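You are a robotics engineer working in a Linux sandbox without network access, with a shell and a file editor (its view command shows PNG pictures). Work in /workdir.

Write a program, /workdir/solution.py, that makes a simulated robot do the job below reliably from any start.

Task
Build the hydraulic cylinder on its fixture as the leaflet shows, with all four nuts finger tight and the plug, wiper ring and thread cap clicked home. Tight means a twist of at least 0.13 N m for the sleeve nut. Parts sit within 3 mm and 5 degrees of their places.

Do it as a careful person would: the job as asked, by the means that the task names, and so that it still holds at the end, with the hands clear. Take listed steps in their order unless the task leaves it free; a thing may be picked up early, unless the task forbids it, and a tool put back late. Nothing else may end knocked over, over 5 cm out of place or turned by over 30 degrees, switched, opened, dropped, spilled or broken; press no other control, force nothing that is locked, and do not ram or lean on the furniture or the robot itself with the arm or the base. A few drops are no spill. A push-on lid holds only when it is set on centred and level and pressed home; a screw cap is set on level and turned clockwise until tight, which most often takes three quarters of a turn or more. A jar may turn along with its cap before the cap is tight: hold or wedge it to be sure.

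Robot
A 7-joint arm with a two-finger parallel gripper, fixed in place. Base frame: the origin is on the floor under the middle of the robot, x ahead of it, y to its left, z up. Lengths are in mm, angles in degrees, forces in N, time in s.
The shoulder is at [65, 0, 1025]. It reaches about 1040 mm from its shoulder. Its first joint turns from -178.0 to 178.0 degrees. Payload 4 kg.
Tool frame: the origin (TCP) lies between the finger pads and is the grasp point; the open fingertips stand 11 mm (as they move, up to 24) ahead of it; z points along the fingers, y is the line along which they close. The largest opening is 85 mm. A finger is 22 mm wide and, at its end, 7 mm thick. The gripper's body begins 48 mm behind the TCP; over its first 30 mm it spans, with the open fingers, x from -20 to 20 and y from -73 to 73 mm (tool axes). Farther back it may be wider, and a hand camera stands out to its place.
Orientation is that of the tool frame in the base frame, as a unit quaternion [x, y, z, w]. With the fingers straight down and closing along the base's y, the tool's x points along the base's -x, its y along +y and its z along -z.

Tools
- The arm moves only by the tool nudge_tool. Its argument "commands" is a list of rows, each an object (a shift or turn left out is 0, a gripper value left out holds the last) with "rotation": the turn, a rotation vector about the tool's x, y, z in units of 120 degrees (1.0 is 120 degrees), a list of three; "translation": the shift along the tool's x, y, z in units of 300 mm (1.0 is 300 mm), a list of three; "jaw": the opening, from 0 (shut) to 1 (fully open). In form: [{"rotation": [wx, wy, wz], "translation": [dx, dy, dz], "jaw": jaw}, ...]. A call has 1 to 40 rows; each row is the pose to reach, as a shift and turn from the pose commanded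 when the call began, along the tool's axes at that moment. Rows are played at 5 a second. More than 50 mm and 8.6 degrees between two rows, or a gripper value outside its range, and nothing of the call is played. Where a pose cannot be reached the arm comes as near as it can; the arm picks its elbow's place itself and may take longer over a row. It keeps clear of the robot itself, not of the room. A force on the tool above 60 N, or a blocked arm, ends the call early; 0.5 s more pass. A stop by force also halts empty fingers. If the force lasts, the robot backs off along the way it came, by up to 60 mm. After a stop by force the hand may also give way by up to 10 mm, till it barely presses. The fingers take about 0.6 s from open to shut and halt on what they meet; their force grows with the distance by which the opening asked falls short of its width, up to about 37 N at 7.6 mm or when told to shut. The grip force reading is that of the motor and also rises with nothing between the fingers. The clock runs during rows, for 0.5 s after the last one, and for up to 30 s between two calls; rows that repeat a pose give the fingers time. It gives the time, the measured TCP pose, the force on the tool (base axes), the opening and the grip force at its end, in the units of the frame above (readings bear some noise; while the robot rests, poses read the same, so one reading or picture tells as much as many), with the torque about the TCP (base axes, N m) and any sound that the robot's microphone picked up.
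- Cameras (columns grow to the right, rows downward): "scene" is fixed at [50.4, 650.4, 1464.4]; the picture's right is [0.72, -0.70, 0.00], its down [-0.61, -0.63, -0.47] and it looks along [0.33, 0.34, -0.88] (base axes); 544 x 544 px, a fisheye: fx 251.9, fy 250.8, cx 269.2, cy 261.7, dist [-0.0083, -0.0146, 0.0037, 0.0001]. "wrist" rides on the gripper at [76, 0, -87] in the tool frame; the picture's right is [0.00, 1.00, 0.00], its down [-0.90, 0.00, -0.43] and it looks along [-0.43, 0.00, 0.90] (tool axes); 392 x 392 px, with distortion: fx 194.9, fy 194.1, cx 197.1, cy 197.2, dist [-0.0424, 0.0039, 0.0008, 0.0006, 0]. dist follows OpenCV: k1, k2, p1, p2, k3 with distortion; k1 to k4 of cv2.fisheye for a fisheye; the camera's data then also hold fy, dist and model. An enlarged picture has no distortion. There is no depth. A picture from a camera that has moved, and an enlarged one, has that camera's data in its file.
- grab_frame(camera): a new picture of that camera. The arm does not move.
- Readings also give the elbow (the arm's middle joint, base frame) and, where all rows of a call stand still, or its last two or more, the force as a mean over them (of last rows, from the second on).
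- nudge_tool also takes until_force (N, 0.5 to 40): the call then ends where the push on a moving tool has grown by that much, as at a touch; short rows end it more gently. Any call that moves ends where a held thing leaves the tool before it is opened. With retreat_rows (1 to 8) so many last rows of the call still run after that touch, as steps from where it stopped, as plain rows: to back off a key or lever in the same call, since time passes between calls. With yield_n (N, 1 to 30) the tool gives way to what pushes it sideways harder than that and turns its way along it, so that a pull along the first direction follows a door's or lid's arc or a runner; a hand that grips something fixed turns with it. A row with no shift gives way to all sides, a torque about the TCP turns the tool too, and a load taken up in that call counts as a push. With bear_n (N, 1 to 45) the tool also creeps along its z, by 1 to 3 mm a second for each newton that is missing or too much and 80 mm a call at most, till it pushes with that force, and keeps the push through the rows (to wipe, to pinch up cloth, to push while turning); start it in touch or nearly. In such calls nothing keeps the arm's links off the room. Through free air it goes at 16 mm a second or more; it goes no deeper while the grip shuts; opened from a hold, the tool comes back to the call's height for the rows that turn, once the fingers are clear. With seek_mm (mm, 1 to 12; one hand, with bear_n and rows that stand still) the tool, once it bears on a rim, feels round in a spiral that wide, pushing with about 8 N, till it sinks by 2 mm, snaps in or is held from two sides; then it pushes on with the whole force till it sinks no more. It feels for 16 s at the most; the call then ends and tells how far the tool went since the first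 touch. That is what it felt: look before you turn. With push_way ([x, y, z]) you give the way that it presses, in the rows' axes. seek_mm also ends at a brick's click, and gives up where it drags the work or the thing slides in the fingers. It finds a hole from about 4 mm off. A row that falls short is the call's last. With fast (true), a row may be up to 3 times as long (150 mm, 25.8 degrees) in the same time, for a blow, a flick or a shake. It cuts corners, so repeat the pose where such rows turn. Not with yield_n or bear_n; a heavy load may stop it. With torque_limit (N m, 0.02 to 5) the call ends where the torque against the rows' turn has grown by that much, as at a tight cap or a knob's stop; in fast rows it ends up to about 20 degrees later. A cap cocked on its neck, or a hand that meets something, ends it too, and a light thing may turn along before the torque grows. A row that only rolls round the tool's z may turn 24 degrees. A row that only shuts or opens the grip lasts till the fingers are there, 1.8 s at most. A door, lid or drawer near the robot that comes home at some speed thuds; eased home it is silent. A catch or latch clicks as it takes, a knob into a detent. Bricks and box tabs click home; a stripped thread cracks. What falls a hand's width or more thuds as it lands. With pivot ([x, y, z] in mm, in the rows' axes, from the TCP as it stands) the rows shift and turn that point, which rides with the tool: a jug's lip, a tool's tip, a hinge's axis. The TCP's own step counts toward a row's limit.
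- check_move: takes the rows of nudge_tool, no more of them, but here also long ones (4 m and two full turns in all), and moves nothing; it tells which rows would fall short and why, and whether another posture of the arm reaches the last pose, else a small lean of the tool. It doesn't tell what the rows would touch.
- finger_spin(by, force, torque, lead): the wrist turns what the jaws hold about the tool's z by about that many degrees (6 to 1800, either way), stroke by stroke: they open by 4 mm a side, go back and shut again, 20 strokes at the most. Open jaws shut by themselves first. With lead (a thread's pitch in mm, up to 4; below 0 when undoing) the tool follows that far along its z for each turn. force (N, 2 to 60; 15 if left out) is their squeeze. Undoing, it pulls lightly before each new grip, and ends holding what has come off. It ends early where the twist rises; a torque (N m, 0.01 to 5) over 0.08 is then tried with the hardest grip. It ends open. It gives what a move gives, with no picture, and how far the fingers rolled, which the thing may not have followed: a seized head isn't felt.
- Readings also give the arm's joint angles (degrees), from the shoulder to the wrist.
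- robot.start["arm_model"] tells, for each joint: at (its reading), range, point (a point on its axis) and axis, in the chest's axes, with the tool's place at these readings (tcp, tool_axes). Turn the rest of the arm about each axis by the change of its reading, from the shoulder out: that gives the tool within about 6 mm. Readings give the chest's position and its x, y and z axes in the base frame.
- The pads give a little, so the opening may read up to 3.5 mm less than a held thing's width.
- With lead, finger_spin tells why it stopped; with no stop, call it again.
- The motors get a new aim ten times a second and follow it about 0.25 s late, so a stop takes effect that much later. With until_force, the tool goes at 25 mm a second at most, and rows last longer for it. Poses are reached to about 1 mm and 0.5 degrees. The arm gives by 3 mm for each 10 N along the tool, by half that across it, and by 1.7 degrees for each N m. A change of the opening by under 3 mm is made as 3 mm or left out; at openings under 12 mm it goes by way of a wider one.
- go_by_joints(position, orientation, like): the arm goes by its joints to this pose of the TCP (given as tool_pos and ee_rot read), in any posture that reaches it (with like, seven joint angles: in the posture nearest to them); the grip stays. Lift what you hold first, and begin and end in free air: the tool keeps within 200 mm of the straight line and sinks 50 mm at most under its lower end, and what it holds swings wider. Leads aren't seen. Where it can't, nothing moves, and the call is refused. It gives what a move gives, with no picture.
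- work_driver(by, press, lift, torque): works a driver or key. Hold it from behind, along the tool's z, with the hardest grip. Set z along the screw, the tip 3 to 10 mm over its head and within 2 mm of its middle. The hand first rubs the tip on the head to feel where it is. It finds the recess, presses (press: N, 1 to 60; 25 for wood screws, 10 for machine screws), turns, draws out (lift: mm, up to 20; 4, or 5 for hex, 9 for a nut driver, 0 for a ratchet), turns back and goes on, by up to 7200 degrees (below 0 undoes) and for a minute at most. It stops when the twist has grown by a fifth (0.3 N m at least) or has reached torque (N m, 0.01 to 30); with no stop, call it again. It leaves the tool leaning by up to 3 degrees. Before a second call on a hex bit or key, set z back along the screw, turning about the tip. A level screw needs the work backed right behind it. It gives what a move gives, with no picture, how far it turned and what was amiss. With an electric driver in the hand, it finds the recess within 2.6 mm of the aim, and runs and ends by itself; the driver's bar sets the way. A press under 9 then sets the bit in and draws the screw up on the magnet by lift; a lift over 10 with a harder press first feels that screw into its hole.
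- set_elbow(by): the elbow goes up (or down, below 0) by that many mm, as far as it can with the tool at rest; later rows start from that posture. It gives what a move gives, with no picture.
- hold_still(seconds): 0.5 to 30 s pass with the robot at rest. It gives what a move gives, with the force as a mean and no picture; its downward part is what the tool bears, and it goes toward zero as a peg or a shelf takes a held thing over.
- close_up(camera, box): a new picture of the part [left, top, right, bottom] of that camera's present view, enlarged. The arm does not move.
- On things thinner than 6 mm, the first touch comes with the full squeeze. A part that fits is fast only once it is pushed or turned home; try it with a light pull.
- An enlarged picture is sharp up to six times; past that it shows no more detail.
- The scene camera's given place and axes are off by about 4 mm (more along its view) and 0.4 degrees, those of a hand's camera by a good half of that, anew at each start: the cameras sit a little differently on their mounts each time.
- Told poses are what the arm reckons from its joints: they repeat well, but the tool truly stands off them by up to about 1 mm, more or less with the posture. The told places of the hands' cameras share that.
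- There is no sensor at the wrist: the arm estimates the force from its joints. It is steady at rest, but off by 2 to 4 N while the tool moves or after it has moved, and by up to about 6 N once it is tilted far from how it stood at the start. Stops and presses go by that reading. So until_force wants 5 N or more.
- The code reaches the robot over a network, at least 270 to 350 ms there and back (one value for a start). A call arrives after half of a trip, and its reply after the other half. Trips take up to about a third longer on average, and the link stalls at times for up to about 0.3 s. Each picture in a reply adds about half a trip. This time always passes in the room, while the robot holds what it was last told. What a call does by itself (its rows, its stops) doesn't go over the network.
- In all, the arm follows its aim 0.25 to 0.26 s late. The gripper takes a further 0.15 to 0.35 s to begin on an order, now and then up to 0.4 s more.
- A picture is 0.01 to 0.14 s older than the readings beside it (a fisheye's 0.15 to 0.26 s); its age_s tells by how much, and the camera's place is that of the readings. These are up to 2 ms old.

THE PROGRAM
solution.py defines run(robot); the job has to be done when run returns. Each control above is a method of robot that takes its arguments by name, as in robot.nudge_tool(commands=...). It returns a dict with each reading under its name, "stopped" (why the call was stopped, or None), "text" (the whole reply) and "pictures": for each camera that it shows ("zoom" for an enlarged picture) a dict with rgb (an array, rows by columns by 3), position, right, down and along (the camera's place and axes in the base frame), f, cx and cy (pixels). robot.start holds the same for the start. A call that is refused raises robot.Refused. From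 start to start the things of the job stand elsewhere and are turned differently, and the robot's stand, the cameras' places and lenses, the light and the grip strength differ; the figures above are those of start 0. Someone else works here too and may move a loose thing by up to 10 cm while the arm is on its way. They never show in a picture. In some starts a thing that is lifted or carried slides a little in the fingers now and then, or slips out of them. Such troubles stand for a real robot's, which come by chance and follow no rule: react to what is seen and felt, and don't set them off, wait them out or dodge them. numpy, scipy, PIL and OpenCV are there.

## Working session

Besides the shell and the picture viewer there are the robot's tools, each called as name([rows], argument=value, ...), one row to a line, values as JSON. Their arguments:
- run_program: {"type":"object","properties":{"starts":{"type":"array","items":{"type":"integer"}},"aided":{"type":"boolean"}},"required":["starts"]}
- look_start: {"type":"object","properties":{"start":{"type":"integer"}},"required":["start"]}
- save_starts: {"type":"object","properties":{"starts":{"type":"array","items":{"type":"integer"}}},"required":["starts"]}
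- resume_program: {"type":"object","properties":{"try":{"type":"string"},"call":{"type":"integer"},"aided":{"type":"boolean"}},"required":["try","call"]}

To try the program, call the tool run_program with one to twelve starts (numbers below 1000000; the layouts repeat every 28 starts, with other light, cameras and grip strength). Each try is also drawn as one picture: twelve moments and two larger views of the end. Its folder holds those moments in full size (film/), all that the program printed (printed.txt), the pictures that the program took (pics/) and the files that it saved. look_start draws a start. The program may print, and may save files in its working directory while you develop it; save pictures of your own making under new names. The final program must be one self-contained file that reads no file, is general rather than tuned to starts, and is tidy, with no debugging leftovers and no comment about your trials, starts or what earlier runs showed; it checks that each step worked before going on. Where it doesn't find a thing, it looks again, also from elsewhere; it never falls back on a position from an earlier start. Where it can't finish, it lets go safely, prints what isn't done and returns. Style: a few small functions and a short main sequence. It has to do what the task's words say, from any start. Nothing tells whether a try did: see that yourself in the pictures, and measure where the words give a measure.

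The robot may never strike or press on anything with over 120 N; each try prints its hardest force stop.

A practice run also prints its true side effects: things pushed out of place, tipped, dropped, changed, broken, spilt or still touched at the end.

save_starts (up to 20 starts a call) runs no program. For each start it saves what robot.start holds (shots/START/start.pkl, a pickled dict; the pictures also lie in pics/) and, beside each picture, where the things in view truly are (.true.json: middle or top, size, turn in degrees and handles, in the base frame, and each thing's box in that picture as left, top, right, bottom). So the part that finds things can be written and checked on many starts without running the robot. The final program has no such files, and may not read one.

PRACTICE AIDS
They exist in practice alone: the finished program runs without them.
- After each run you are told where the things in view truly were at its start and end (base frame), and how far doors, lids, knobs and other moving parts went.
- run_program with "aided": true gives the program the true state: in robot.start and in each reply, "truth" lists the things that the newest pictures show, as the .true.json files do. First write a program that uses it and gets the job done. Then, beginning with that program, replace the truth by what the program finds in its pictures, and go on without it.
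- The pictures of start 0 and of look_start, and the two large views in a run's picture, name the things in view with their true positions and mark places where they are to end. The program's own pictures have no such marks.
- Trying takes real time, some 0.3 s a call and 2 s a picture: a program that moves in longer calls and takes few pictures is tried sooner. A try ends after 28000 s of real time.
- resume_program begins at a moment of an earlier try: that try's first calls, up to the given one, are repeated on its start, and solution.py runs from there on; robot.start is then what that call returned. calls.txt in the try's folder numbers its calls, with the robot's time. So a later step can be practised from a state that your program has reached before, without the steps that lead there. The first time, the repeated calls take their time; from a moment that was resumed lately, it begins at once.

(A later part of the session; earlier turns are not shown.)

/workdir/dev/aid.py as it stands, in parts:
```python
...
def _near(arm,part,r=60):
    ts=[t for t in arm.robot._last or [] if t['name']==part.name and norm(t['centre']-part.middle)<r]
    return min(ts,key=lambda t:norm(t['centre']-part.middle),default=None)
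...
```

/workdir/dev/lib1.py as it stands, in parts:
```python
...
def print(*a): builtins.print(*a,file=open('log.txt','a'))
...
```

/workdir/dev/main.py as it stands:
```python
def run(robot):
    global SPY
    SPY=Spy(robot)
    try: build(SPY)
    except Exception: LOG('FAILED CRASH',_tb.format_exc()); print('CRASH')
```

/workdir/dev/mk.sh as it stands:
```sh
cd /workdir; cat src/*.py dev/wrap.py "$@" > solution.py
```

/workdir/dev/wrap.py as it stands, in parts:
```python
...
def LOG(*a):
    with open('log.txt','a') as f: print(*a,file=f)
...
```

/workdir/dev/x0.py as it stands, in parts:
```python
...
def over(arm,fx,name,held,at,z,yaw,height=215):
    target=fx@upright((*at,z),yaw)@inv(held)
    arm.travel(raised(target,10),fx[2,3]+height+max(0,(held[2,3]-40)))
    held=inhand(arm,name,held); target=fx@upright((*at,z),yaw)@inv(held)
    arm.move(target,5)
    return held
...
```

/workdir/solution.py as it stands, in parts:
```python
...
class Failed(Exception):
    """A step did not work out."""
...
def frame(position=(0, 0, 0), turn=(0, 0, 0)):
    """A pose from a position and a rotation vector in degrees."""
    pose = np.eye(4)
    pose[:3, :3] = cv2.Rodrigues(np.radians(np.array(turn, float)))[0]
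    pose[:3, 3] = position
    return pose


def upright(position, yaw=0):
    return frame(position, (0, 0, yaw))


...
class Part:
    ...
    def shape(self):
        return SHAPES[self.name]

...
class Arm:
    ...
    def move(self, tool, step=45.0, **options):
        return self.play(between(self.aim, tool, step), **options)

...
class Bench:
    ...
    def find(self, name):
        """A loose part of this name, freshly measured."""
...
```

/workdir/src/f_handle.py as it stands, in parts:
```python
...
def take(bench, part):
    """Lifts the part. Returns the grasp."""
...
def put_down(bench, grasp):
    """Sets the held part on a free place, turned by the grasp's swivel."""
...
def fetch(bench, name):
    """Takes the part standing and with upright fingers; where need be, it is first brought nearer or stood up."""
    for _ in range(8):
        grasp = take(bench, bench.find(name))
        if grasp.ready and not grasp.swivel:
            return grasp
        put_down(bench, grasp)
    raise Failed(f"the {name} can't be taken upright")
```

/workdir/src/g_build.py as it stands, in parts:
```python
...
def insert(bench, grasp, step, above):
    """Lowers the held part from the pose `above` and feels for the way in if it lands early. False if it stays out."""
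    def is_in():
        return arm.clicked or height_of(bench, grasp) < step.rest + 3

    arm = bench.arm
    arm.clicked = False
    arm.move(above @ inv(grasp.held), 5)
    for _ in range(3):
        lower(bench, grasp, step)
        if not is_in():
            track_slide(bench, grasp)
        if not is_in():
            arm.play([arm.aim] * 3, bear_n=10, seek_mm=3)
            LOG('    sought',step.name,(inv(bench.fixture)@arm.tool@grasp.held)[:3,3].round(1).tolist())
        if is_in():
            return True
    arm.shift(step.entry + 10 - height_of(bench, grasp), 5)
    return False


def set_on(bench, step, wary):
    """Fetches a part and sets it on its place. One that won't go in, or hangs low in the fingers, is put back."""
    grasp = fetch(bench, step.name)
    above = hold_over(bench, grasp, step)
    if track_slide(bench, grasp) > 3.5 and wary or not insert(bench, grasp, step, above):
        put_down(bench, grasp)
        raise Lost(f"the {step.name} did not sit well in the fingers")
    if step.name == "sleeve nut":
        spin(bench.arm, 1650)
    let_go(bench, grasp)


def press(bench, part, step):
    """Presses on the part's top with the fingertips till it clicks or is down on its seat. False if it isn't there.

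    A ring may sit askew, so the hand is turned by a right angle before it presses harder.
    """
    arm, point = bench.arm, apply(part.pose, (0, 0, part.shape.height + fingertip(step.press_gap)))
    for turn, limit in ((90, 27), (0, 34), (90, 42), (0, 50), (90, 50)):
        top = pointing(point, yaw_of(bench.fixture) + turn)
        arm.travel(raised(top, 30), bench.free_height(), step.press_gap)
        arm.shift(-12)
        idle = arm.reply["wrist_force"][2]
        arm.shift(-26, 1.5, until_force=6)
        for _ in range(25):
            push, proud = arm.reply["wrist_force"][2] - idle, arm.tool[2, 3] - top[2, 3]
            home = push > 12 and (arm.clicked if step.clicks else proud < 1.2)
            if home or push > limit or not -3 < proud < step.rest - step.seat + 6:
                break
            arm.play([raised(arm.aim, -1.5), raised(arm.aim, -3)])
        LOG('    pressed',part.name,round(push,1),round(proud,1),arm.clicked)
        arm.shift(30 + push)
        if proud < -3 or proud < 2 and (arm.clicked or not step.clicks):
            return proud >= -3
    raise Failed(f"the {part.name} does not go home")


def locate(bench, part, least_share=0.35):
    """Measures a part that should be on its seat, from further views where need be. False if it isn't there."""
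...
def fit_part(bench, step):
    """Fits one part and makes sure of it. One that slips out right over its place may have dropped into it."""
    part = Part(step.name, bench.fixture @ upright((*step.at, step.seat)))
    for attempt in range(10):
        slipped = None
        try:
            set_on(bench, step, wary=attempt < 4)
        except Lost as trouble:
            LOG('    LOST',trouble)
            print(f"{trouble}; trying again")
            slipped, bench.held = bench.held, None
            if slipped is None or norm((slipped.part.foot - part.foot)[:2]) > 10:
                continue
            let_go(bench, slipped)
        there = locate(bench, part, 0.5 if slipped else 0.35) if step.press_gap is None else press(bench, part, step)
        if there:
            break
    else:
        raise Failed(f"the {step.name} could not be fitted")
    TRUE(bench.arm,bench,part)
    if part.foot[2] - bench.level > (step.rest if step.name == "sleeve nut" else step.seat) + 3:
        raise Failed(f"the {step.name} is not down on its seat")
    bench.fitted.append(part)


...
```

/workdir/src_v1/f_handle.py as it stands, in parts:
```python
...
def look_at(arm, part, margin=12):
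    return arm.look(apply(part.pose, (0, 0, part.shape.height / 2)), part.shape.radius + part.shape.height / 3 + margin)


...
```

```bash
cd /workdir && cat src/b_vision.py src/d_find.py; grep -h "pressed wiper\|pressed port\|pressed thread" runs/*/log.txt | awk '{print $2,$4,$5,$6}' | sort | awk '{printf "%s %s %s %s; ",$1,$2,$3,$4} END{print ""}' | fold -w 220
```

```text
# ---------------------------------------------------------------- pictures

class Picture:
    """An enlarged picture of the wrist camera, with the hand's pose and opening at that time."""

    def __init__(self, data, tool, gap, mount):
        self.told = np.eye(4)
        self.told[:3] = np.column_stack([data[key] for key in ("right", "down", "along", "position")])
        self.camera, self.tool, self.gap, self.others = self.told @ mount, tool, gap, []
        self.f, self.centre = data["f"], np.array([data["cx"], data["cy"]])
        self.rgb = data["rgb"].astype(np.float32)
        self.soft = cv2.GaussianBlur(np.sqrt(self.rgb / 255), (0, 0), 0.8)

    def project(self, points, camera=None):
        local = apply(inv(self.camera if camera is None else camera), points)
        return local[..., :2] / np.maximum(local[..., 2:], 1) * self.f + self.centre

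    def shows(self, pixels):
        return ((pixels > 3) & (pixels < np.array(self.rgb.shape[1::-1]) - 4)).all(-1)

    def pixels_per_mm(self, point):
        return self.f / norm(point - self.camera[:3, 3])

    def outline(self, shape, pose):
        """The shape's edges that neither it, other parts nor the fingers hide: points, and normals in the picture."""
        eye = self.camera[:3, 3]
        points, tangents = shape.edges(apply(inv(pose), eye))
        start, end = apply(inv(self.tool) @ pose, points)[:, None, None], apply(inv(self.tool), eye)
        walls = (hand_boxes(self.gap)[:8] - start) / (end - start)
        hidden = (np.maximum(walls.min(2).max(2), 0.003) < walls.max(2).min(2)).any(1)
        for part in (part for part in self.others if part.shape is not shape):
            lines = sight_lines(apply(inv(part.pose) @ pose, points), apply(inv(part.pose), eye))
            hidden |= part.shape.holds(lines).any(1)
        points, tangents = points[~hidden], tangents[~hidden]
        run = self.project(apply(pose, points + 0.1 * tangents)) - self.project(apply(pose, points))
        return points, run[:, ::-1] * (1, -1) / np.maximum(norm(run, axis=1, keepdims=True), 1e-9)

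    def silhouette(self, shape, pose, margin=0):
        mask = np.zeros(self.rgb.shape[:2], np.uint8)
        for lathe in (lathe for lathe in shape.lathes if not lathe.bore):
            rims = [self.project(apply(pose, lathe.rim(*corner, 1)[0])) for corner in zip(lathe.radii, lathe.heights)]
            for pair in zip(rims, rims[1:]):
                cv2.fillConvexPoly(mask, cv2.convexHull(np.vstack(pair).round().astype(np.int32)), 1)
        return cv2.dilate(mask, np.ones((2 * margin + 1,) * 2)) > 0

    def ground(self, pixel, height):
        """The point at this height that the pixel shows."""
        ray = self.camera[:3, :3] @ np.r_[(pixel - self.centre) / self.f, 1]
        return self.camera[:3, 3] + ray * (height - self.camera[2, 3]) / ray[2]

    def edge_field(self, blur):
        """Per pixel the edge's direction as cosine and sine of twice its angle, fading on weak edges."""
        dx, dy = (cv2.Sobel(self.soft, -1, *order, scale=1 / 8) for order in ((1, 0), (0, 1)))
        xx, yy, xy = (dx * dx).sum(2), (dy * dy).sum(2), (dx * dy).sum(2)
        return cv2.GaussianBlur(np.dstack([xx - yy, 2 * xy]) / (xx + yy + 0.015 ** 2)[..., None], (0, 0), blur)

    def nearest_edges(self, pixels, normals, reach):
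        """Where an edge lies along each normal, and whether there is one."""
        steps = np.arange(-reach - 1, reach + 1.1, 0.5)
        line = sample(self.soft, pixels[:, None] + steps[:, None] * normals[:, None], cv2.INTER_CUBIC)
        slope, steps = norm(line[:, 2:] - line[:, :-2], axis=2), steps[2:-2]
        before, here, after = slope[:, :-2], slope[:, 1:-1], slope[:, 2:]
        appeal = ((here >= before) & (here >= after) & (here > 0.018)) * np.minimum(here, 0.06)
        best = np.arange(len(pixels)), np.argmax(appeal * np.exp(-(steps / reach) ** 2), 1)
        fraction = (after - before)[best] / np.maximum((2 * here - before - after)[best], 1e-9)
        offsets = steps[best[1]] + 0.25 * np.clip(fraction, -1, 1)
        return pixels + offsets[:, None] * normals, (appeal[best] > 0) & self.shows(pixels)


def sample(image, pixels, how=cv2.INTER_LINEAR):
    return cv2.remap(image, pixels.astype(np.float32), None, how)


def scan(picture, shape, poses, offsets, step):
    """How well the outline agrees with the picture's edges, for each pose (rows) and shift (columns)."""
    edges = picture.edge_field(max(0.4 * step * picture.pixels_per_mm(poses[0][:3, 3]), 0.5))
    shifts = (offsets @ picture.camera[:3, :3]).T.astype(np.float32)[..., None]
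    f, (cx, cy) = np.float32(picture.f), picture.centre.astype(np.float32)
    scores = np.zeros((len(poses), len(offsets)))
    for row, pose in zip(scores, poses):
        points, normals = picture.outline(shape, pose)
        if len(points):
            every = slice(None, None, len(points) // 120 + 1)
            x, y, depth = apply(inv(picture.camera) @ pose, points[every]).T.astype(np.float32)[:, None] + shifts
            nx, ny = normals[every].T
            wanted = np.c_[nx * nx - ny * ny, 2 * nx * ny].astype(np.float32)
            found = cv2.remap(edges, f * x / depth + cx, f * y / depth + cy, cv2.INTER_LINEAR)
            row[:] = found.reshape(len(offsets), -1) @ wanted.ravel() / len(wanted)
    return scores


def best_match(pictures, shape, poses, reach, step):
    """The best of the poses, shifted sideways by `reach` at most."""
    offsets = grid(reach, step)
    scores = sum(scan(picture, shape, poses, offsets, step) for picture in pictures)
    row, column = np.unravel_index(scores.argmax(), scores.shape)
    return frame(offsets[column]) @ poses[row]


def fit(pictures, shape, pose, spread=(1, 1, 0.05, 0.01, 0.01, 3), reaches=(4, 3, 2, 1.5)):
    """Refines a pose on the edges. `spread` tells how far it may shift and turn along the base's axes.

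    Returns the pose and the share of the outline that was found.
    """
    spread, middle = np.array(spread, float), apply(pose, (0, 0, shape.height / 2))

    def moved(x):
        return frame(middle + x[:3], x[3:]) @ frame(-middle) @ pose

    def misses(x):
        return np.concatenate([((picture.project(apply(moved(x), points)) - edges) * normals).sum(1)
                               for picture, points, edges, normals in matches])

    x, share = np.zeros(6), 0
    for reach in reaches:
        matches, total = [], 0
        for picture in pictures:
            points, normals = picture.outline(shape, moved(x))
            if len(points):
                pixels = picture.project(apply(moved(x), points))
                edges, found = picture.nearest_edges(pixels, normals, reach)
                matches.append((picture, points[found], edges[found], normals[found]))
                total += max(picture.shows(pixels).sum(), 25)
        if not total:
            break
        for _ in range(3):
            miss = misses(x)
            slopes = np.array([misses(x + step) - miss for step in np.eye(6) * 1e-3]) * 1e3
            weighted = slopes / (reach ** 2 / 4 + 4 * miss ** 2)
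            x = x - np.linalg.solve(weighted @ slopes.T + np.diag(spread ** -2), weighted @ miss + x / spread ** 2)
        share = (abs(misses(x)) < 1).sum() / total
    return moved(x), share


def flatten(picture, pose, half, step):
    """The picture laid onto the x-y plane of `pose`: colours, and the points they belong to."""
    x, y = np.meshgrid(*(np.arange(-size, size + step / 2, step) for size in half))
    points = apply(pose, np.dstack([x, y, 0 * x]))
    return sample(picture.rgb, picture.project(points)), points


# ---------------------------------------------------------------- finding things

BENCH_HEIGHT = 740


def tones(rgb):
    """Brightness, redness and yellowness on a log scale, where the light only adds a constant."""
    red, green, blue = np.moveaxis(np.log(np.asarray(rgb, np.float32) + 6), -1, 0)
    return np.stack([(red + green + blue) / 3, red - green, green - blue], -1)


def spot_fixture(picture):
    """The fixture's rough pose in a wide picture, or None: a light block on a dark plate on wood."""
    centre = polar(heading(picture.tool[:3, 3]), 600, BENCH_HEIGHT + 20)
    rgb, points = flatten(picture, upright(centre), (560, 560), 4)
    spots = points[110:171, 110:171] - centre
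    features = np.clip(tones(rgb) - np.median(tones(rgb[rgb.min(-1) > 0]), 0), -0.8, 0.8) * np.float32([1, 3, 3])
    guesses = []
    for yaw in range(0, 360, 10):
        local = apply(upright((0, 0, 0), -yaw), spots) + (0, 0, 8)
        pattern = np.zeros(spots.shape, np.float32)
        pattern[FIXTURE.lathes[0].holds(local, 0)] = (-0.5, -0.9, -0.9)
        pattern[FIXTURE.lathes[1].holds(local, 0)] = (0.4, -0.8, -0.5)
        _, score, _, (x, y) = cv2.minMaxLoc(cv2.matchTemplate(features, pattern, cv2.TM_CCOEFF_NORMED))
        guesses.append((score, yaw, (*points[y + 30, x + 30, :2], BENCH_HEIGHT)))
    for _, yaw, position in sorted(guesses, reverse=True)[:6]:
        poses = [upright(position, yaw + turn) for turn in range(-9, 10, 3)]
        guess = best_match([picture], FIXTURE, poses, 20, 2.5)
        pose, share = fit([picture], FIXTURE, guess, (5, 5, 3, 0.01, 0.01, 3), (2, 1.5, 1.5))
        if share > 0.62:
            return pose
    return None


def search_fixture(arm):
    """The fixture's rough pose, and the hue of the wood round it."""
    for angle in (40, 75, 5, 110, -30):
        if not arm.unfold(lookout(angle)):
            arm.travel(lookout(angle), HIGH)
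        picture = arm.look(apply(arm.tool @ CAMERA, (0, 0, 500)), 600)
        pose = spot_fixture(picture)
        if pose is not None:
            rgb, points = flatten(picture, pose, (250, 150), 5)
            return pose, np.median(tones(rgb[picture.shows(picture.project(points))]), 0)[1:]
    raise Failed("the fixture was not found")


def seat_camera(pictures, fixture, height_spread):
    """The fixture's pose and the camera's seat on the hand that together explain the pictures best."""
    marks = np.array([(*rod, z) for rod in TIE_RODS for z in (32, 141)] + [(*PORT, 37), (0, 0, 44)])
    guesses = [raised(fixture, z) @ upright((0, 0, 0), yaw) for z in (-9, -6, -3, 0, 3, 6, 9) for yaw in (-2, 0, 2)]
    seen = []
    for picture in pictures:
        guess = best_match([picture], FIXTURE, guesses, 16, 1.5)
        pose, share = fit([picture], FIXTURE, guess, (3, 3, 3, 0.5, 0.5, 2))
        if share > 0.5:
            seen.append((picture, picture.project(apply(pose, marks))))
    if len(seen) < 3:
        raise Failed("the fixture could not be measured")

    def misses(x):
        points, seat = apply(fixture @ upright(x[:3], x[3]), marks), frame(x[4:7], x[7:])
        errors = [(picture.project(points, picture.told @ seat) - pixels).ravel() for picture, pixels in seen]
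        return np.concatenate(errors + [x[2:3] / height_spread, x[4:7] / 4, x[7:] / 0.4])

    x = least_squares(misses, np.zeros(10), loss="soft_l1", x_scale="jac").x
    LOG('calib',len(seen),x.round(2),[round(float(np.sqrt((m**2).mean())),2) for m in misses(x)[:-7].reshape(len(seen),-1)])
    for picture in pictures:
        picture.camera = picture.told @ frame(x[4:7], x[7:])
    return fixture @ upright(x[:3], x[3]), frame(x[4:7], x[7:])


def measure_fixture(arm, fixture):
    """Refines the fixture's pose from views all round it and a touch, and learns how the camera sits on the hand."""
    middle, ahead = apply(fixture, (10, 0, 65)), heading(fixture[:3, 3])
    pictures = []
    for turn, lean, distance in ((0, 28, 240), (-145, 0, 220), (-75, 0, 220), (0, 0, 220), (75, 0, 220), (145, 0, 220)):
        arm.travel(within_reach(facing(middle, ahead + turn, lean, distance)), 0)
        pictures.append(arm.look(middle, 100))
    fixture, arm.mount = seat_camera(pictures, fixture, 10)
    spigot = pointing(apply(fixture, (0, 0, 44 + fingertip(0))), yaw_of(fixture) + 90)
    arm.travel(raised(spigot, 5), fixture[2, 3] + 180, jaw=0)
    arm.shift(-16, 1.5, until_force=8)
    felt = arm.tool[2, 3] - spigot[2, 3]
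    arm.shift(30)
    fixture, arm.mount = seat_camera(pictures, *((raised(fixture, felt), 0.02) if abs(felt) < 3 else (fixture, 10)))
    return fixture
port 13.0 -0.0 True; port 14.0 0.1 True; port 16.6 -0.2 True; port 19.4 -0.3 True; port 20.8 -0.3 True; port 21.0 -0.2 True; port 22.6 -0.3 True; port 23.1 -0.3 True; port 24.0 -0.3 True; port 24.6 -0.2 True; port 24.6 -
0.3 True; port 26.2 -0.3 True; port 26.3 -0.2 True; port 30.8 -0.3 True; thread 12.3 -0.2 True; thread 18.6 -0.6 True; thread 20.8 -0.7 True; thread 22.0 -0.7 True; thread 24.4 -0.7 True; thread 25.8 -0.7 True; thread 27
.2 -0.4 True; wiper 16.7 0.3 True; wiper 20.2 -0.3 True; wiper 20.6 0.0 True; wiper 21.3 0.2 True; wiper 25.6 0.0 True; wiper 27.1 -0.3 True; wiper 27.6 0.7 False; wiper 28.6 -0.3 True; wiper 28.9 0.3 True; 
```

```bash
cd /workdir && python3 - <<'E'
p='src/f_handle.py'; s=open(p).read()
s=s.replace('''    raise Failed(f"the {name} can't be taken upright")
''','''    raise Failed(f"the {name} can't be taken upright")


def turn_over(bench, part):
    """Takes a part whose ends look alike and sets it down the other way up, by a quarter turn at a time."""
    bench.loose.append(part)
    grasp = take(bench, part)
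    grasp.held = grasp.held @ frame((0, 0, part.shape.height), (0, 180, 0))
    put_down(bench, grasp)
    for _ in range(5):
        if part.tilt > 30:
            put_down(bench, take(bench, part))
''')
open(p,'w').write(s)
p='src/g_build.py'; s=open(p).read()
s=s.replace('''    arm = bench.arm
    arm.clicked = False
    arm.move(above''','''    arm = bench.arm
    arm.move(above''')
s=s.replace('''    grasp = fetch(bench, step.name)
    above =''','''    bench.arm.clicked = False
    grasp = fetch(bench, step.name)
    above =''')
s=s.replace('''            return proud >= -3
    raise Failed(f"the {part.name} does not go home")
''','''            return proud >= -3
    if part.name != "wiper ring":
        raise Failed(f"the {part.name} does not go home")
    return True
''')
s=s.replace('''    """Fits one part and makes sure of it. One that slips out right over its place may have dropped into it."""
    part = Part(step.name, bench.fixture @ upright((*step.at, step.seat)))
    for attempt in range(10):
        slipped = None
        try:
            set_on''','''    """Fits one part and makes sure of it. One that slips out right over its place may have dropped into it.

    The wiper ring clicks only one way up, which can't be seen, so a silent one is turned over.
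    """
    part, silent = Part(step.name, bench.fixture @ upright((*step.at, step.seat))), False
    for attempt in range(10):
        slipped = None
        try:
            if silent:
                print(f"the {step.name} did not click; turning it over")
                silent = False
                turn_over(bench, Part(part.name, part.pose))
            set_on''')
s=s.replace('''        if there:
            break
''','''        silent = there and step.clicks and not bench.arm.clicked
        if there and not silent:
            break
''')
open(p,'w').write(s)
E
diff -r src dev/src_v2 | head -70
cat > dev/e24.py <<'E'
_fit_part=fit_part
def fit_part(bench,step):
    if step.name=='wiper ring':
        for _ in range(3):
            try:
                p=bench.find(step.name); bench.loose.remove(p); turn_over(bench,p); look_at(bench.arm,p)
                t=_near(bench.arm,p); LOG('    FLIPPED',t and t['tilt']); print('flipped',t and t['tilt'])
                if t and t['tilt']>170: break
            except Lost as e: LOG('    LOST',e); print('flip lost',e); bench.held=None
    _fit_part(bench,step)
E
sh dev/mk.sh dev/aid.py dev/e24.py dev/main.py; python3 -m py_compile solution.py
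```

```text
diff -r src/f_handle.py dev/src_v2/f_handle.py
253,263d252
< 
< 
< def turn_over(bench, part):
<     """Takes a part whose ends look alike and sets it down the other way up, by a quarter turn at a time."""
<     bench.loose.append(part)
<     grasp = take(bench, part)
<     grasp.held = grasp.held @ frame((0, 0, part.shape.height), (0, 180, 0))
<     put_down(bench, grasp)
<     for _ in range(5):
<         if part.tilt > 30:
<             put_down(bench, take(bench, part))
diff -r src/g_build.py dev/src_v2/g_build.py
67a68
>     arm.clicked = False
84d84
<     bench.arm.clicked = False
117,119c117
<     if part.name != "wiper ring":
<         raise Failed(f"the {part.name} does not go home")
<     return True
---
>     raise Failed(f"the {part.name} does not go home")
142,146c140,141
<     """Fits one part and makes sure of it. One that slips out right over its place may have dropped into it.
< 
<     The wiper ring clicks only one way up, which can't be seen, so a silent one is turned over.
<     """
<     part, silent = Part(step.name, bench.fixture @ upright((*step.at, step.seat))), False
---
>     """Fits one part and makes sure of it. One that slips out right over its place may have dropped into it."""
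>     part = Part(step.name, bench.fixture @ upright((*step.at, step.seat)))
150,153d144
<             if silent:
<                 print(f"the {step.name} did not click; turning it over")
<                 silent = False
<                 turn_over(bench, Part(part.name, part.pose))
163,164c154
<         silent = there and step.clicks and not bench.arm.clicked
<         if there and not silent:
---
>         if there:
```

run_program(starts=[2,7,10,13,18,27], aided=true)

```text
start 2: the program ran to its end; ended at 1374 s after 376 calls; force stops 0; side effects: none; picture: runs/043_start2/film.png
truly, at the start (base frame, mm): barrel seal middle [224.0, 595.0, 754.0], turned -41.0 degrees; cylinder barrel middle [227.0, 389.0, 775.0], turned -119.0 degrees; piston rod middle [46.0, 696.0, 808.0], turned -25.0 degrees; stop tube middle [378.0, 582.0, 751.0], turned 92.0 degrees; gland bush middle [297.0, 646.0, 749.0], turned -123.0 degrees; head cap middle [448.0, 312.0, 754.0], turned -104.0 degrees; sleeve nut middle [442.0, 574.0, 750.0], turned 48.0 degrees; sleeve nut middle [455.0, 185.0, 750.0], turned 172.0 degrees; sleeve nut middle [287.0, 324.0, 750.0], turned 94.0 degrees; sleeve nut middle [467.0, 483.0, 750.0], turned -29.0 degrees; wiper ring middle [518.0, 193.0, 745.0], turned 52.0 degrees; port plug middle [520.0, 449.0, 750.0], turned -17.0 degrees; thread cap middle [529.0, 390.0, 749.0], turned -17.0 degrees; seal rest middle [224.0, 595.0, 746.0], turned -41.0 degrees
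truly, at the end (base frame, mm): cylinder barrel middle [319.0, 474.0, 812.0], turned -166.0 degrees; piston rod middle [319.0, 474.0, 852.0], turned -66.0 degrees; head cap middle [318.0, 474.0, 870.0], turned -135.0 degrees; sleeve nut middle [276.0, 474.0, 882.0], turned -156.0 degrees; sleeve nut middle [318.0, 431.0, 882.0], turned 51.0 degrees; sleeve nut middle [361.0, 474.0, 882.0], turned -47.0 degrees; sleeve nut middle [318.0, 516.0, 882.0], turned 178.0 degrees; wiper ring middle [467.0, 241.0, 745.0], turned 55.0 degrees; port plug middle [376.0, 416.0, 779.0], turned -17.0 degrees; thread cap middle [529.0, 390.0, 749.0], turned -17.0 degrees
the sleeve nut slipped out; trying again
the sleeve nut slipped out; trying again
Stopped: the arm fell short of a pose. Not done: wiper ring, thread cap.

start 7: the program ran to its end; ended at 1884 s after 611 calls; force stops 0; side effects: none; picture: runs/043_start7/film.png
truly, at the start (base frame, mm): barrel seal middle [215.0, 485.0, 754.0], turned -17.0 degrees; cylinder barrel middle [212.0, 625.0, 775.0], turned 40.0 degrees; piston rod middle [354.0, 617.0, 808.0], turned -139.0 degrees; stop tube middle [327.0, 417.0, 751.0], turned 174.0 degrees; gland bush middle [240.0, 742.0, 749.0], turned -114.0 degrees; head cap middle [654.0, 94.0, 754.0], turned 34.0 degrees; sleeve nut middle [528.0, 306.0, 750.0], turned 80.0 degrees; sleeve nut middle [432.0, 238.0, 750.0], turned 142.0 degrees; sleeve nut middle [482.0, 605.0, 750.0], turned 140.0 degrees; sleeve nut middle [743.0, 406.0, 750.0], turned 145.0 degrees; wiper ring middle [429.0, 315.0, 745.0], turned 27.0 degrees; port plug middle [727.0, 161.0, 750.0], turned 107.0 degrees; thread cap middle [542.0, 183.0, 749.0], turned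 129.0 degrees; seal rest middle [215.0, 485.0, 746.0], turned -17.0 degrees
truly, at the end (base frame, mm): cylinder barrel middle [460.0, 474.0, 812.0], turned 6.0 degrees; piston rod middle [460.0, 475.0, 852.0], turned -149.0 degrees; head cap middle [460.0, 474.0, 870.0], turned 44.0 degrees; sleeve nut middle [459.0, 516.0, 882.0], turned -62.0 degrees; sleeve nut middle [459.0, 432.0, 882.0], turned -9.0 degrees; sleeve nut middle [502.0, 474.0, 882.0], turned -43.0 degrees; sleeve nut middle [417.0, 474.0, 882.0], turned 21.0 degrees; wiper ring middle [460.0, 474.0, 889.0], turned 58.0 degrees; port plug middle [517.0, 416.0, 779.0], turned 137.0 degrees; thread cap middle [460.0, 475.0, 916.0], turned 159.0 degrees; cylinder leaflet middle [649.0, 719.0, 873.0], turned -59.0 degrees; seal rest middle [215.0, 485.0, 746.0], turned -17.0 degrees
flipped 180
the wiper ring did not click; turning it over
The cylinder is built.

start 10: the program ran to its end; ended at 1387 s after 391 calls; force stops 0; side effects: none; picture: runs/043_start10/film.png
truly, at the start (base frame, mm): barrel seal middle [136.0, 588.0, 754.0], turned -59.0 degrees; cylinder barrel middle [-17.0, 569.0, 775.0], turned 156.0 degrees; piston rod middle [254.0, 771.0, 808.0], turned -31.0 degrees; stop tube middle [190.0, 379.0, 751.0], turned 131.0 degrees; gland bush middle [120.0, 753.0, 749.0], turned 30.0 degrees; head cap middle [381.0, 231.0, 754.0], turned -129.0 degrees; sleeve nut middle [201.0, 322.0, 750.0], turned 42.0 degrees; sleeve nut middle [151.0, 484.0, 750.0], turned -127.0 degrees; sleeve nut middle [510.0, 363.0, 750.0], turned 119.0 degrees; sleeve nut middle [522.0, 207.0, 750.0], turned 102.0 degrees; wiper ring middle [423.0, 345.0, 745.0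], turned -91.0 degrees; port plug middle [449.0, 442.0, 750.0], turned -64.0 degrees; thread cap middle [259.0, 366.0, 749.0], turned -175.0 degrees; seal rest middle [136.0, 588.0, 746.0], turned -59.0 degrees
truly, at the end (base frame, mm): barrel seal middle [283.0, 510.0, 774.0], turned -87.0 degrees; cylinder barrel middle [283.0, 509.0, 812.0], turned 107.0 degrees; piston rod middle [283.0, 510.0, 852.0], turned -53.0 degrees; head cap middle [284.0, 509.0, 870.0], turned -135.0 degrees; sleeve nut middle [325.0, 509.0, 882.0], turned -168.0 degrees; sleeve nut middle [283.0, 552.0, 882.0], turned 57.0 degrees; sleeve nut middle [283.0, 467.0, 882.0], turned -7.0 degrees; sleeve nut middle [240.0, 509.0, 882.0], turned 26.0 degrees; wiper ring middle [453.0, 297.0, 745.0], turned -98.0 degrees; port plug middle [341.0, 451.0, 779.0], turned -66.0 degrees; thread cap middle [259.0, 366.0, 749.0], turned -175.0 degrees
the stop tube slipped out; trying again
Stopped: the arm fell short of a pose. Not done: wiper ring, thread cap.

start 13: the program ran to its end; ended at 1390 s after 388 calls; force stops 0; side effects: none; picture: runs/043_start13/film.png
truly, at the start (base frame, mm): barrel seal middle [199.0, 487.0, 754.0], turned -43.0 degrees; cylinder barrel middle [363.0, 779.0, 775.0], turned -81.0 degrees; piston rod middle [288.0, 401.0, 808.0], turned -140.0 degrees; stop tube middle [233.0, 628.0, 751.0], turned 179.0 degrees; gland bush middle [454.0, 591.0, 749.0], turned 40.0 degrees; head cap middle [515.0, 247.0, 754.0], turned 72.0 degrees; sleeve nut middle [560.0, 348.0, 750.0], turned -58.0 degrees; sleeve nut middle [401.0, 205.0, 750.0], turned 83.0 degrees; sleeve nut middle [608.0, 357.0, 750.0], turned 138.0 degrees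; port plug middle [658.0, 300.0, 750.0], turned -50.0 degrees; thread cap middle [652.0, 167.0, 749.0], turned -91.0 degrees; seal rest middle [199.0, 487.0, 746.0], turned -43.0 degrees
truly, at the end (base frame, mm): cylinder barrel middle [424.0, 439.0, 812.0], turned -106.0 degrees; piston rod middle [424.0, 439.0, 852.0], turned -158.0 degrees; head cap middle [424.0, 439.0, 870.0], turned 134.0 degrees; sleeve nut middle [382.0, 439.0, 882.0], turned -155.0 degrees; sleeve nut middle [424.0, 481.0, 882.0], turned -60.0 degrees; sleeve nut middle [467.0, 439.0, 882.0], turned -106.0 degrees; sleeve nut middle [424.0, 396.0, 882.0], turned -7.0 degrees; wiper ring middle [530.0, 205.0, 745.0], turned 30.0 degrees; port plug middle [482.0, 381.0, 779.0], turned -34.0 degrees; thread cap middle [652.0, 167.0, 749.0], turned -91.0 degrees
the cylinder barrel is not where it was; trying again
Stopped: the arm fell short of a pose. Not done: wiper ring, thread cap.

start 18: the program ran to its end; ended at 1897 s after 662 calls; force stops 0; side effects: none; picture: runs/043_start18/film.png
truly, at the start (base frame, mm): barrel seal middle [274.0, 294.0, 754.0], turned -56.0 degrees; cylinder barrel middle [286.0, 605.0, 775.0], turned 49.0 degrees; piston rod middle [414.0, 504.0, 808.0], turned 97.0 degrees; stop tube middle [504.0, 435.0, 751.0], turned 14.0 degrees; gland bush middle [140.0, 562.0, 749.0], turned -75.0 degrees; head cap middle [622.0, 218.0, 754.0], turned 74.0 degrees; sleeve nut middle [402.0, 250.0, 750.0], turned 62.0 degrees; sleeve nut middle [814.0, 302.0, 750.0], turned -138.0 degrees; sleeve nut middle [534.0, 253.0, 750.0], turned -87.0 degrees; sleeve nut middle [597.0, 390.0, 750.0], turned -5.0 degrees; wiper ring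 middle [708.0, 88.0, 745.0], turned -140.0 degrees; port plug middle [517.0, 161.0, 750.0], turned -180.0 degrees; thread cap middle [502.0, 120.0, 749.0], turned -140.0 degrees; seal rest middle [274.0, 294.0, 746.0], turned -56.0 degrees
truly, at the end (base frame, mm): cylinder barrel middle [424.0, 368.0, 812.0], turned 16.0 degrees; piston rod middle [425.0, 368.0, 852.0], turned 78.0 degrees; head cap middle [425.0, 368.0, 870.0], turned 134.0 degrees; sleeve nut middle [424.0, 325.0, 882.0], turned -67.0 degrees; sleeve nut middle [424.0, 410.0, 882.0], turned -3.0 degrees; sleeve nut middle [382.0, 368.0, 882.0], turned -158.0 degrees; sleeve nut middle [467.0, 368.0, 882.0], turned -165.0 degrees; wiper ring middle [425.0, 368.0, 889.0], turned -90.0 degrees; port plug middle [482.0, 310.0, 779.0], turned -165.0 degrees; thread cap middle [425.0, 368.0, 916.0], turned -111.0 degrees; seal rest middle [274.0, 294.0, 746.0], turned -56.0 degrees; cylinder leaflet middle [587.0, 691.0, 873.0], turned -42.0 degrees
the head cap is not where it was; trying again
flipped 180
the wiper ring did not click; turning it over
the wiper ring slipped out; trying again
the wiper ring did not click; turning it over
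The cylinder is built.

start 27: the program ran to its end; ended at 2246 s after 792 calls; force stops 1, the hardest at 60 N; side effects: none; picture: runs/043_start27/film.png
truly, at the start (base frame, mm): barrel seal middle [588.0, 441.0, 754.0], turned -58.0 degrees; cylinder barrel middle [724.0, 367.0, 775.0], turned -126.0 degrees; piston rod middle [527.0, 547.0, 808.0], turned 73.0 degrees; stop tube middle [639.0, 371.0, 751.0], turned 120.0 degrees; gland bush middle [624.0, 530.0, 749.0], turned -174.0 degrees; head cap middle [644.0, -45.0, 754.0], turned -7.0 degrees; sleeve nut middle [498.0, 169.0, 750.0], turned 115.0 degrees; sleeve nut middle [727.0, -153.0, 750.0], turned -18.0 degrees; sleeve nut middle [585.0, 43.0, 750.0], turned 120.0 degrees; sleeve nut middle [718.0, 166.0, 750.0], turned 175.0 degrees; wiper ring middle [781.0, -101.0, 745.0], turned 20.0 degrees; port plug middle [561.0, 1.0, 750.0], turned 33.0 degrees; thread cap middle [494.0, 52.0, 749.0], turned 111.0 degrees
truly, at the end (base frame, mm): cylinder barrel middle [610.0, 210.0, 812.0], turned -162.0 degrees; piston rod middle [610.0, 210.0, 852.0], turned 30.0 degrees; head cap middle [611.0, 210.0, 870.0], turned 0.0 degrees; sleeve nut middle [580.0, 240.0, 882.0], turned 43.0 degrees; sleeve nut middle [640.0, 240.0, 882.0], turned 136.0 degrees; sleeve nut middle [580.0, 180.0, 882.0], turned -52.0 degrees; sleeve nut middle [640.0, 180.0, 882.0], turned -34.0 degrees; wiper ring middle [611.0, 210.0, 889.0], turned 25.0 degrees; port plug middle [610.0, 128.0, 779.0], turned 17.0 degrees; thread cap middle [610.0, 210.0, 916.0], turned 111.0 degrees; seal rest middle [589.0, 441.0, 746.0], turned -58.0 degrees; cylinder leaflet middle [947.0, 141.0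, 873.0], turned -88.0 degrees
the fingers did not close on the stop tube; trying again
the stop tube slipped out; trying again
the sleeve nut slipped out; trying again
the fingers did not close on the sleeve nut; trying again
the sleeve nut is not where it was; trying again
the sleeve nut is not where it was; trying again
flipped 180
the wiper ring did not click; turning it over
The cylinder is built.
```

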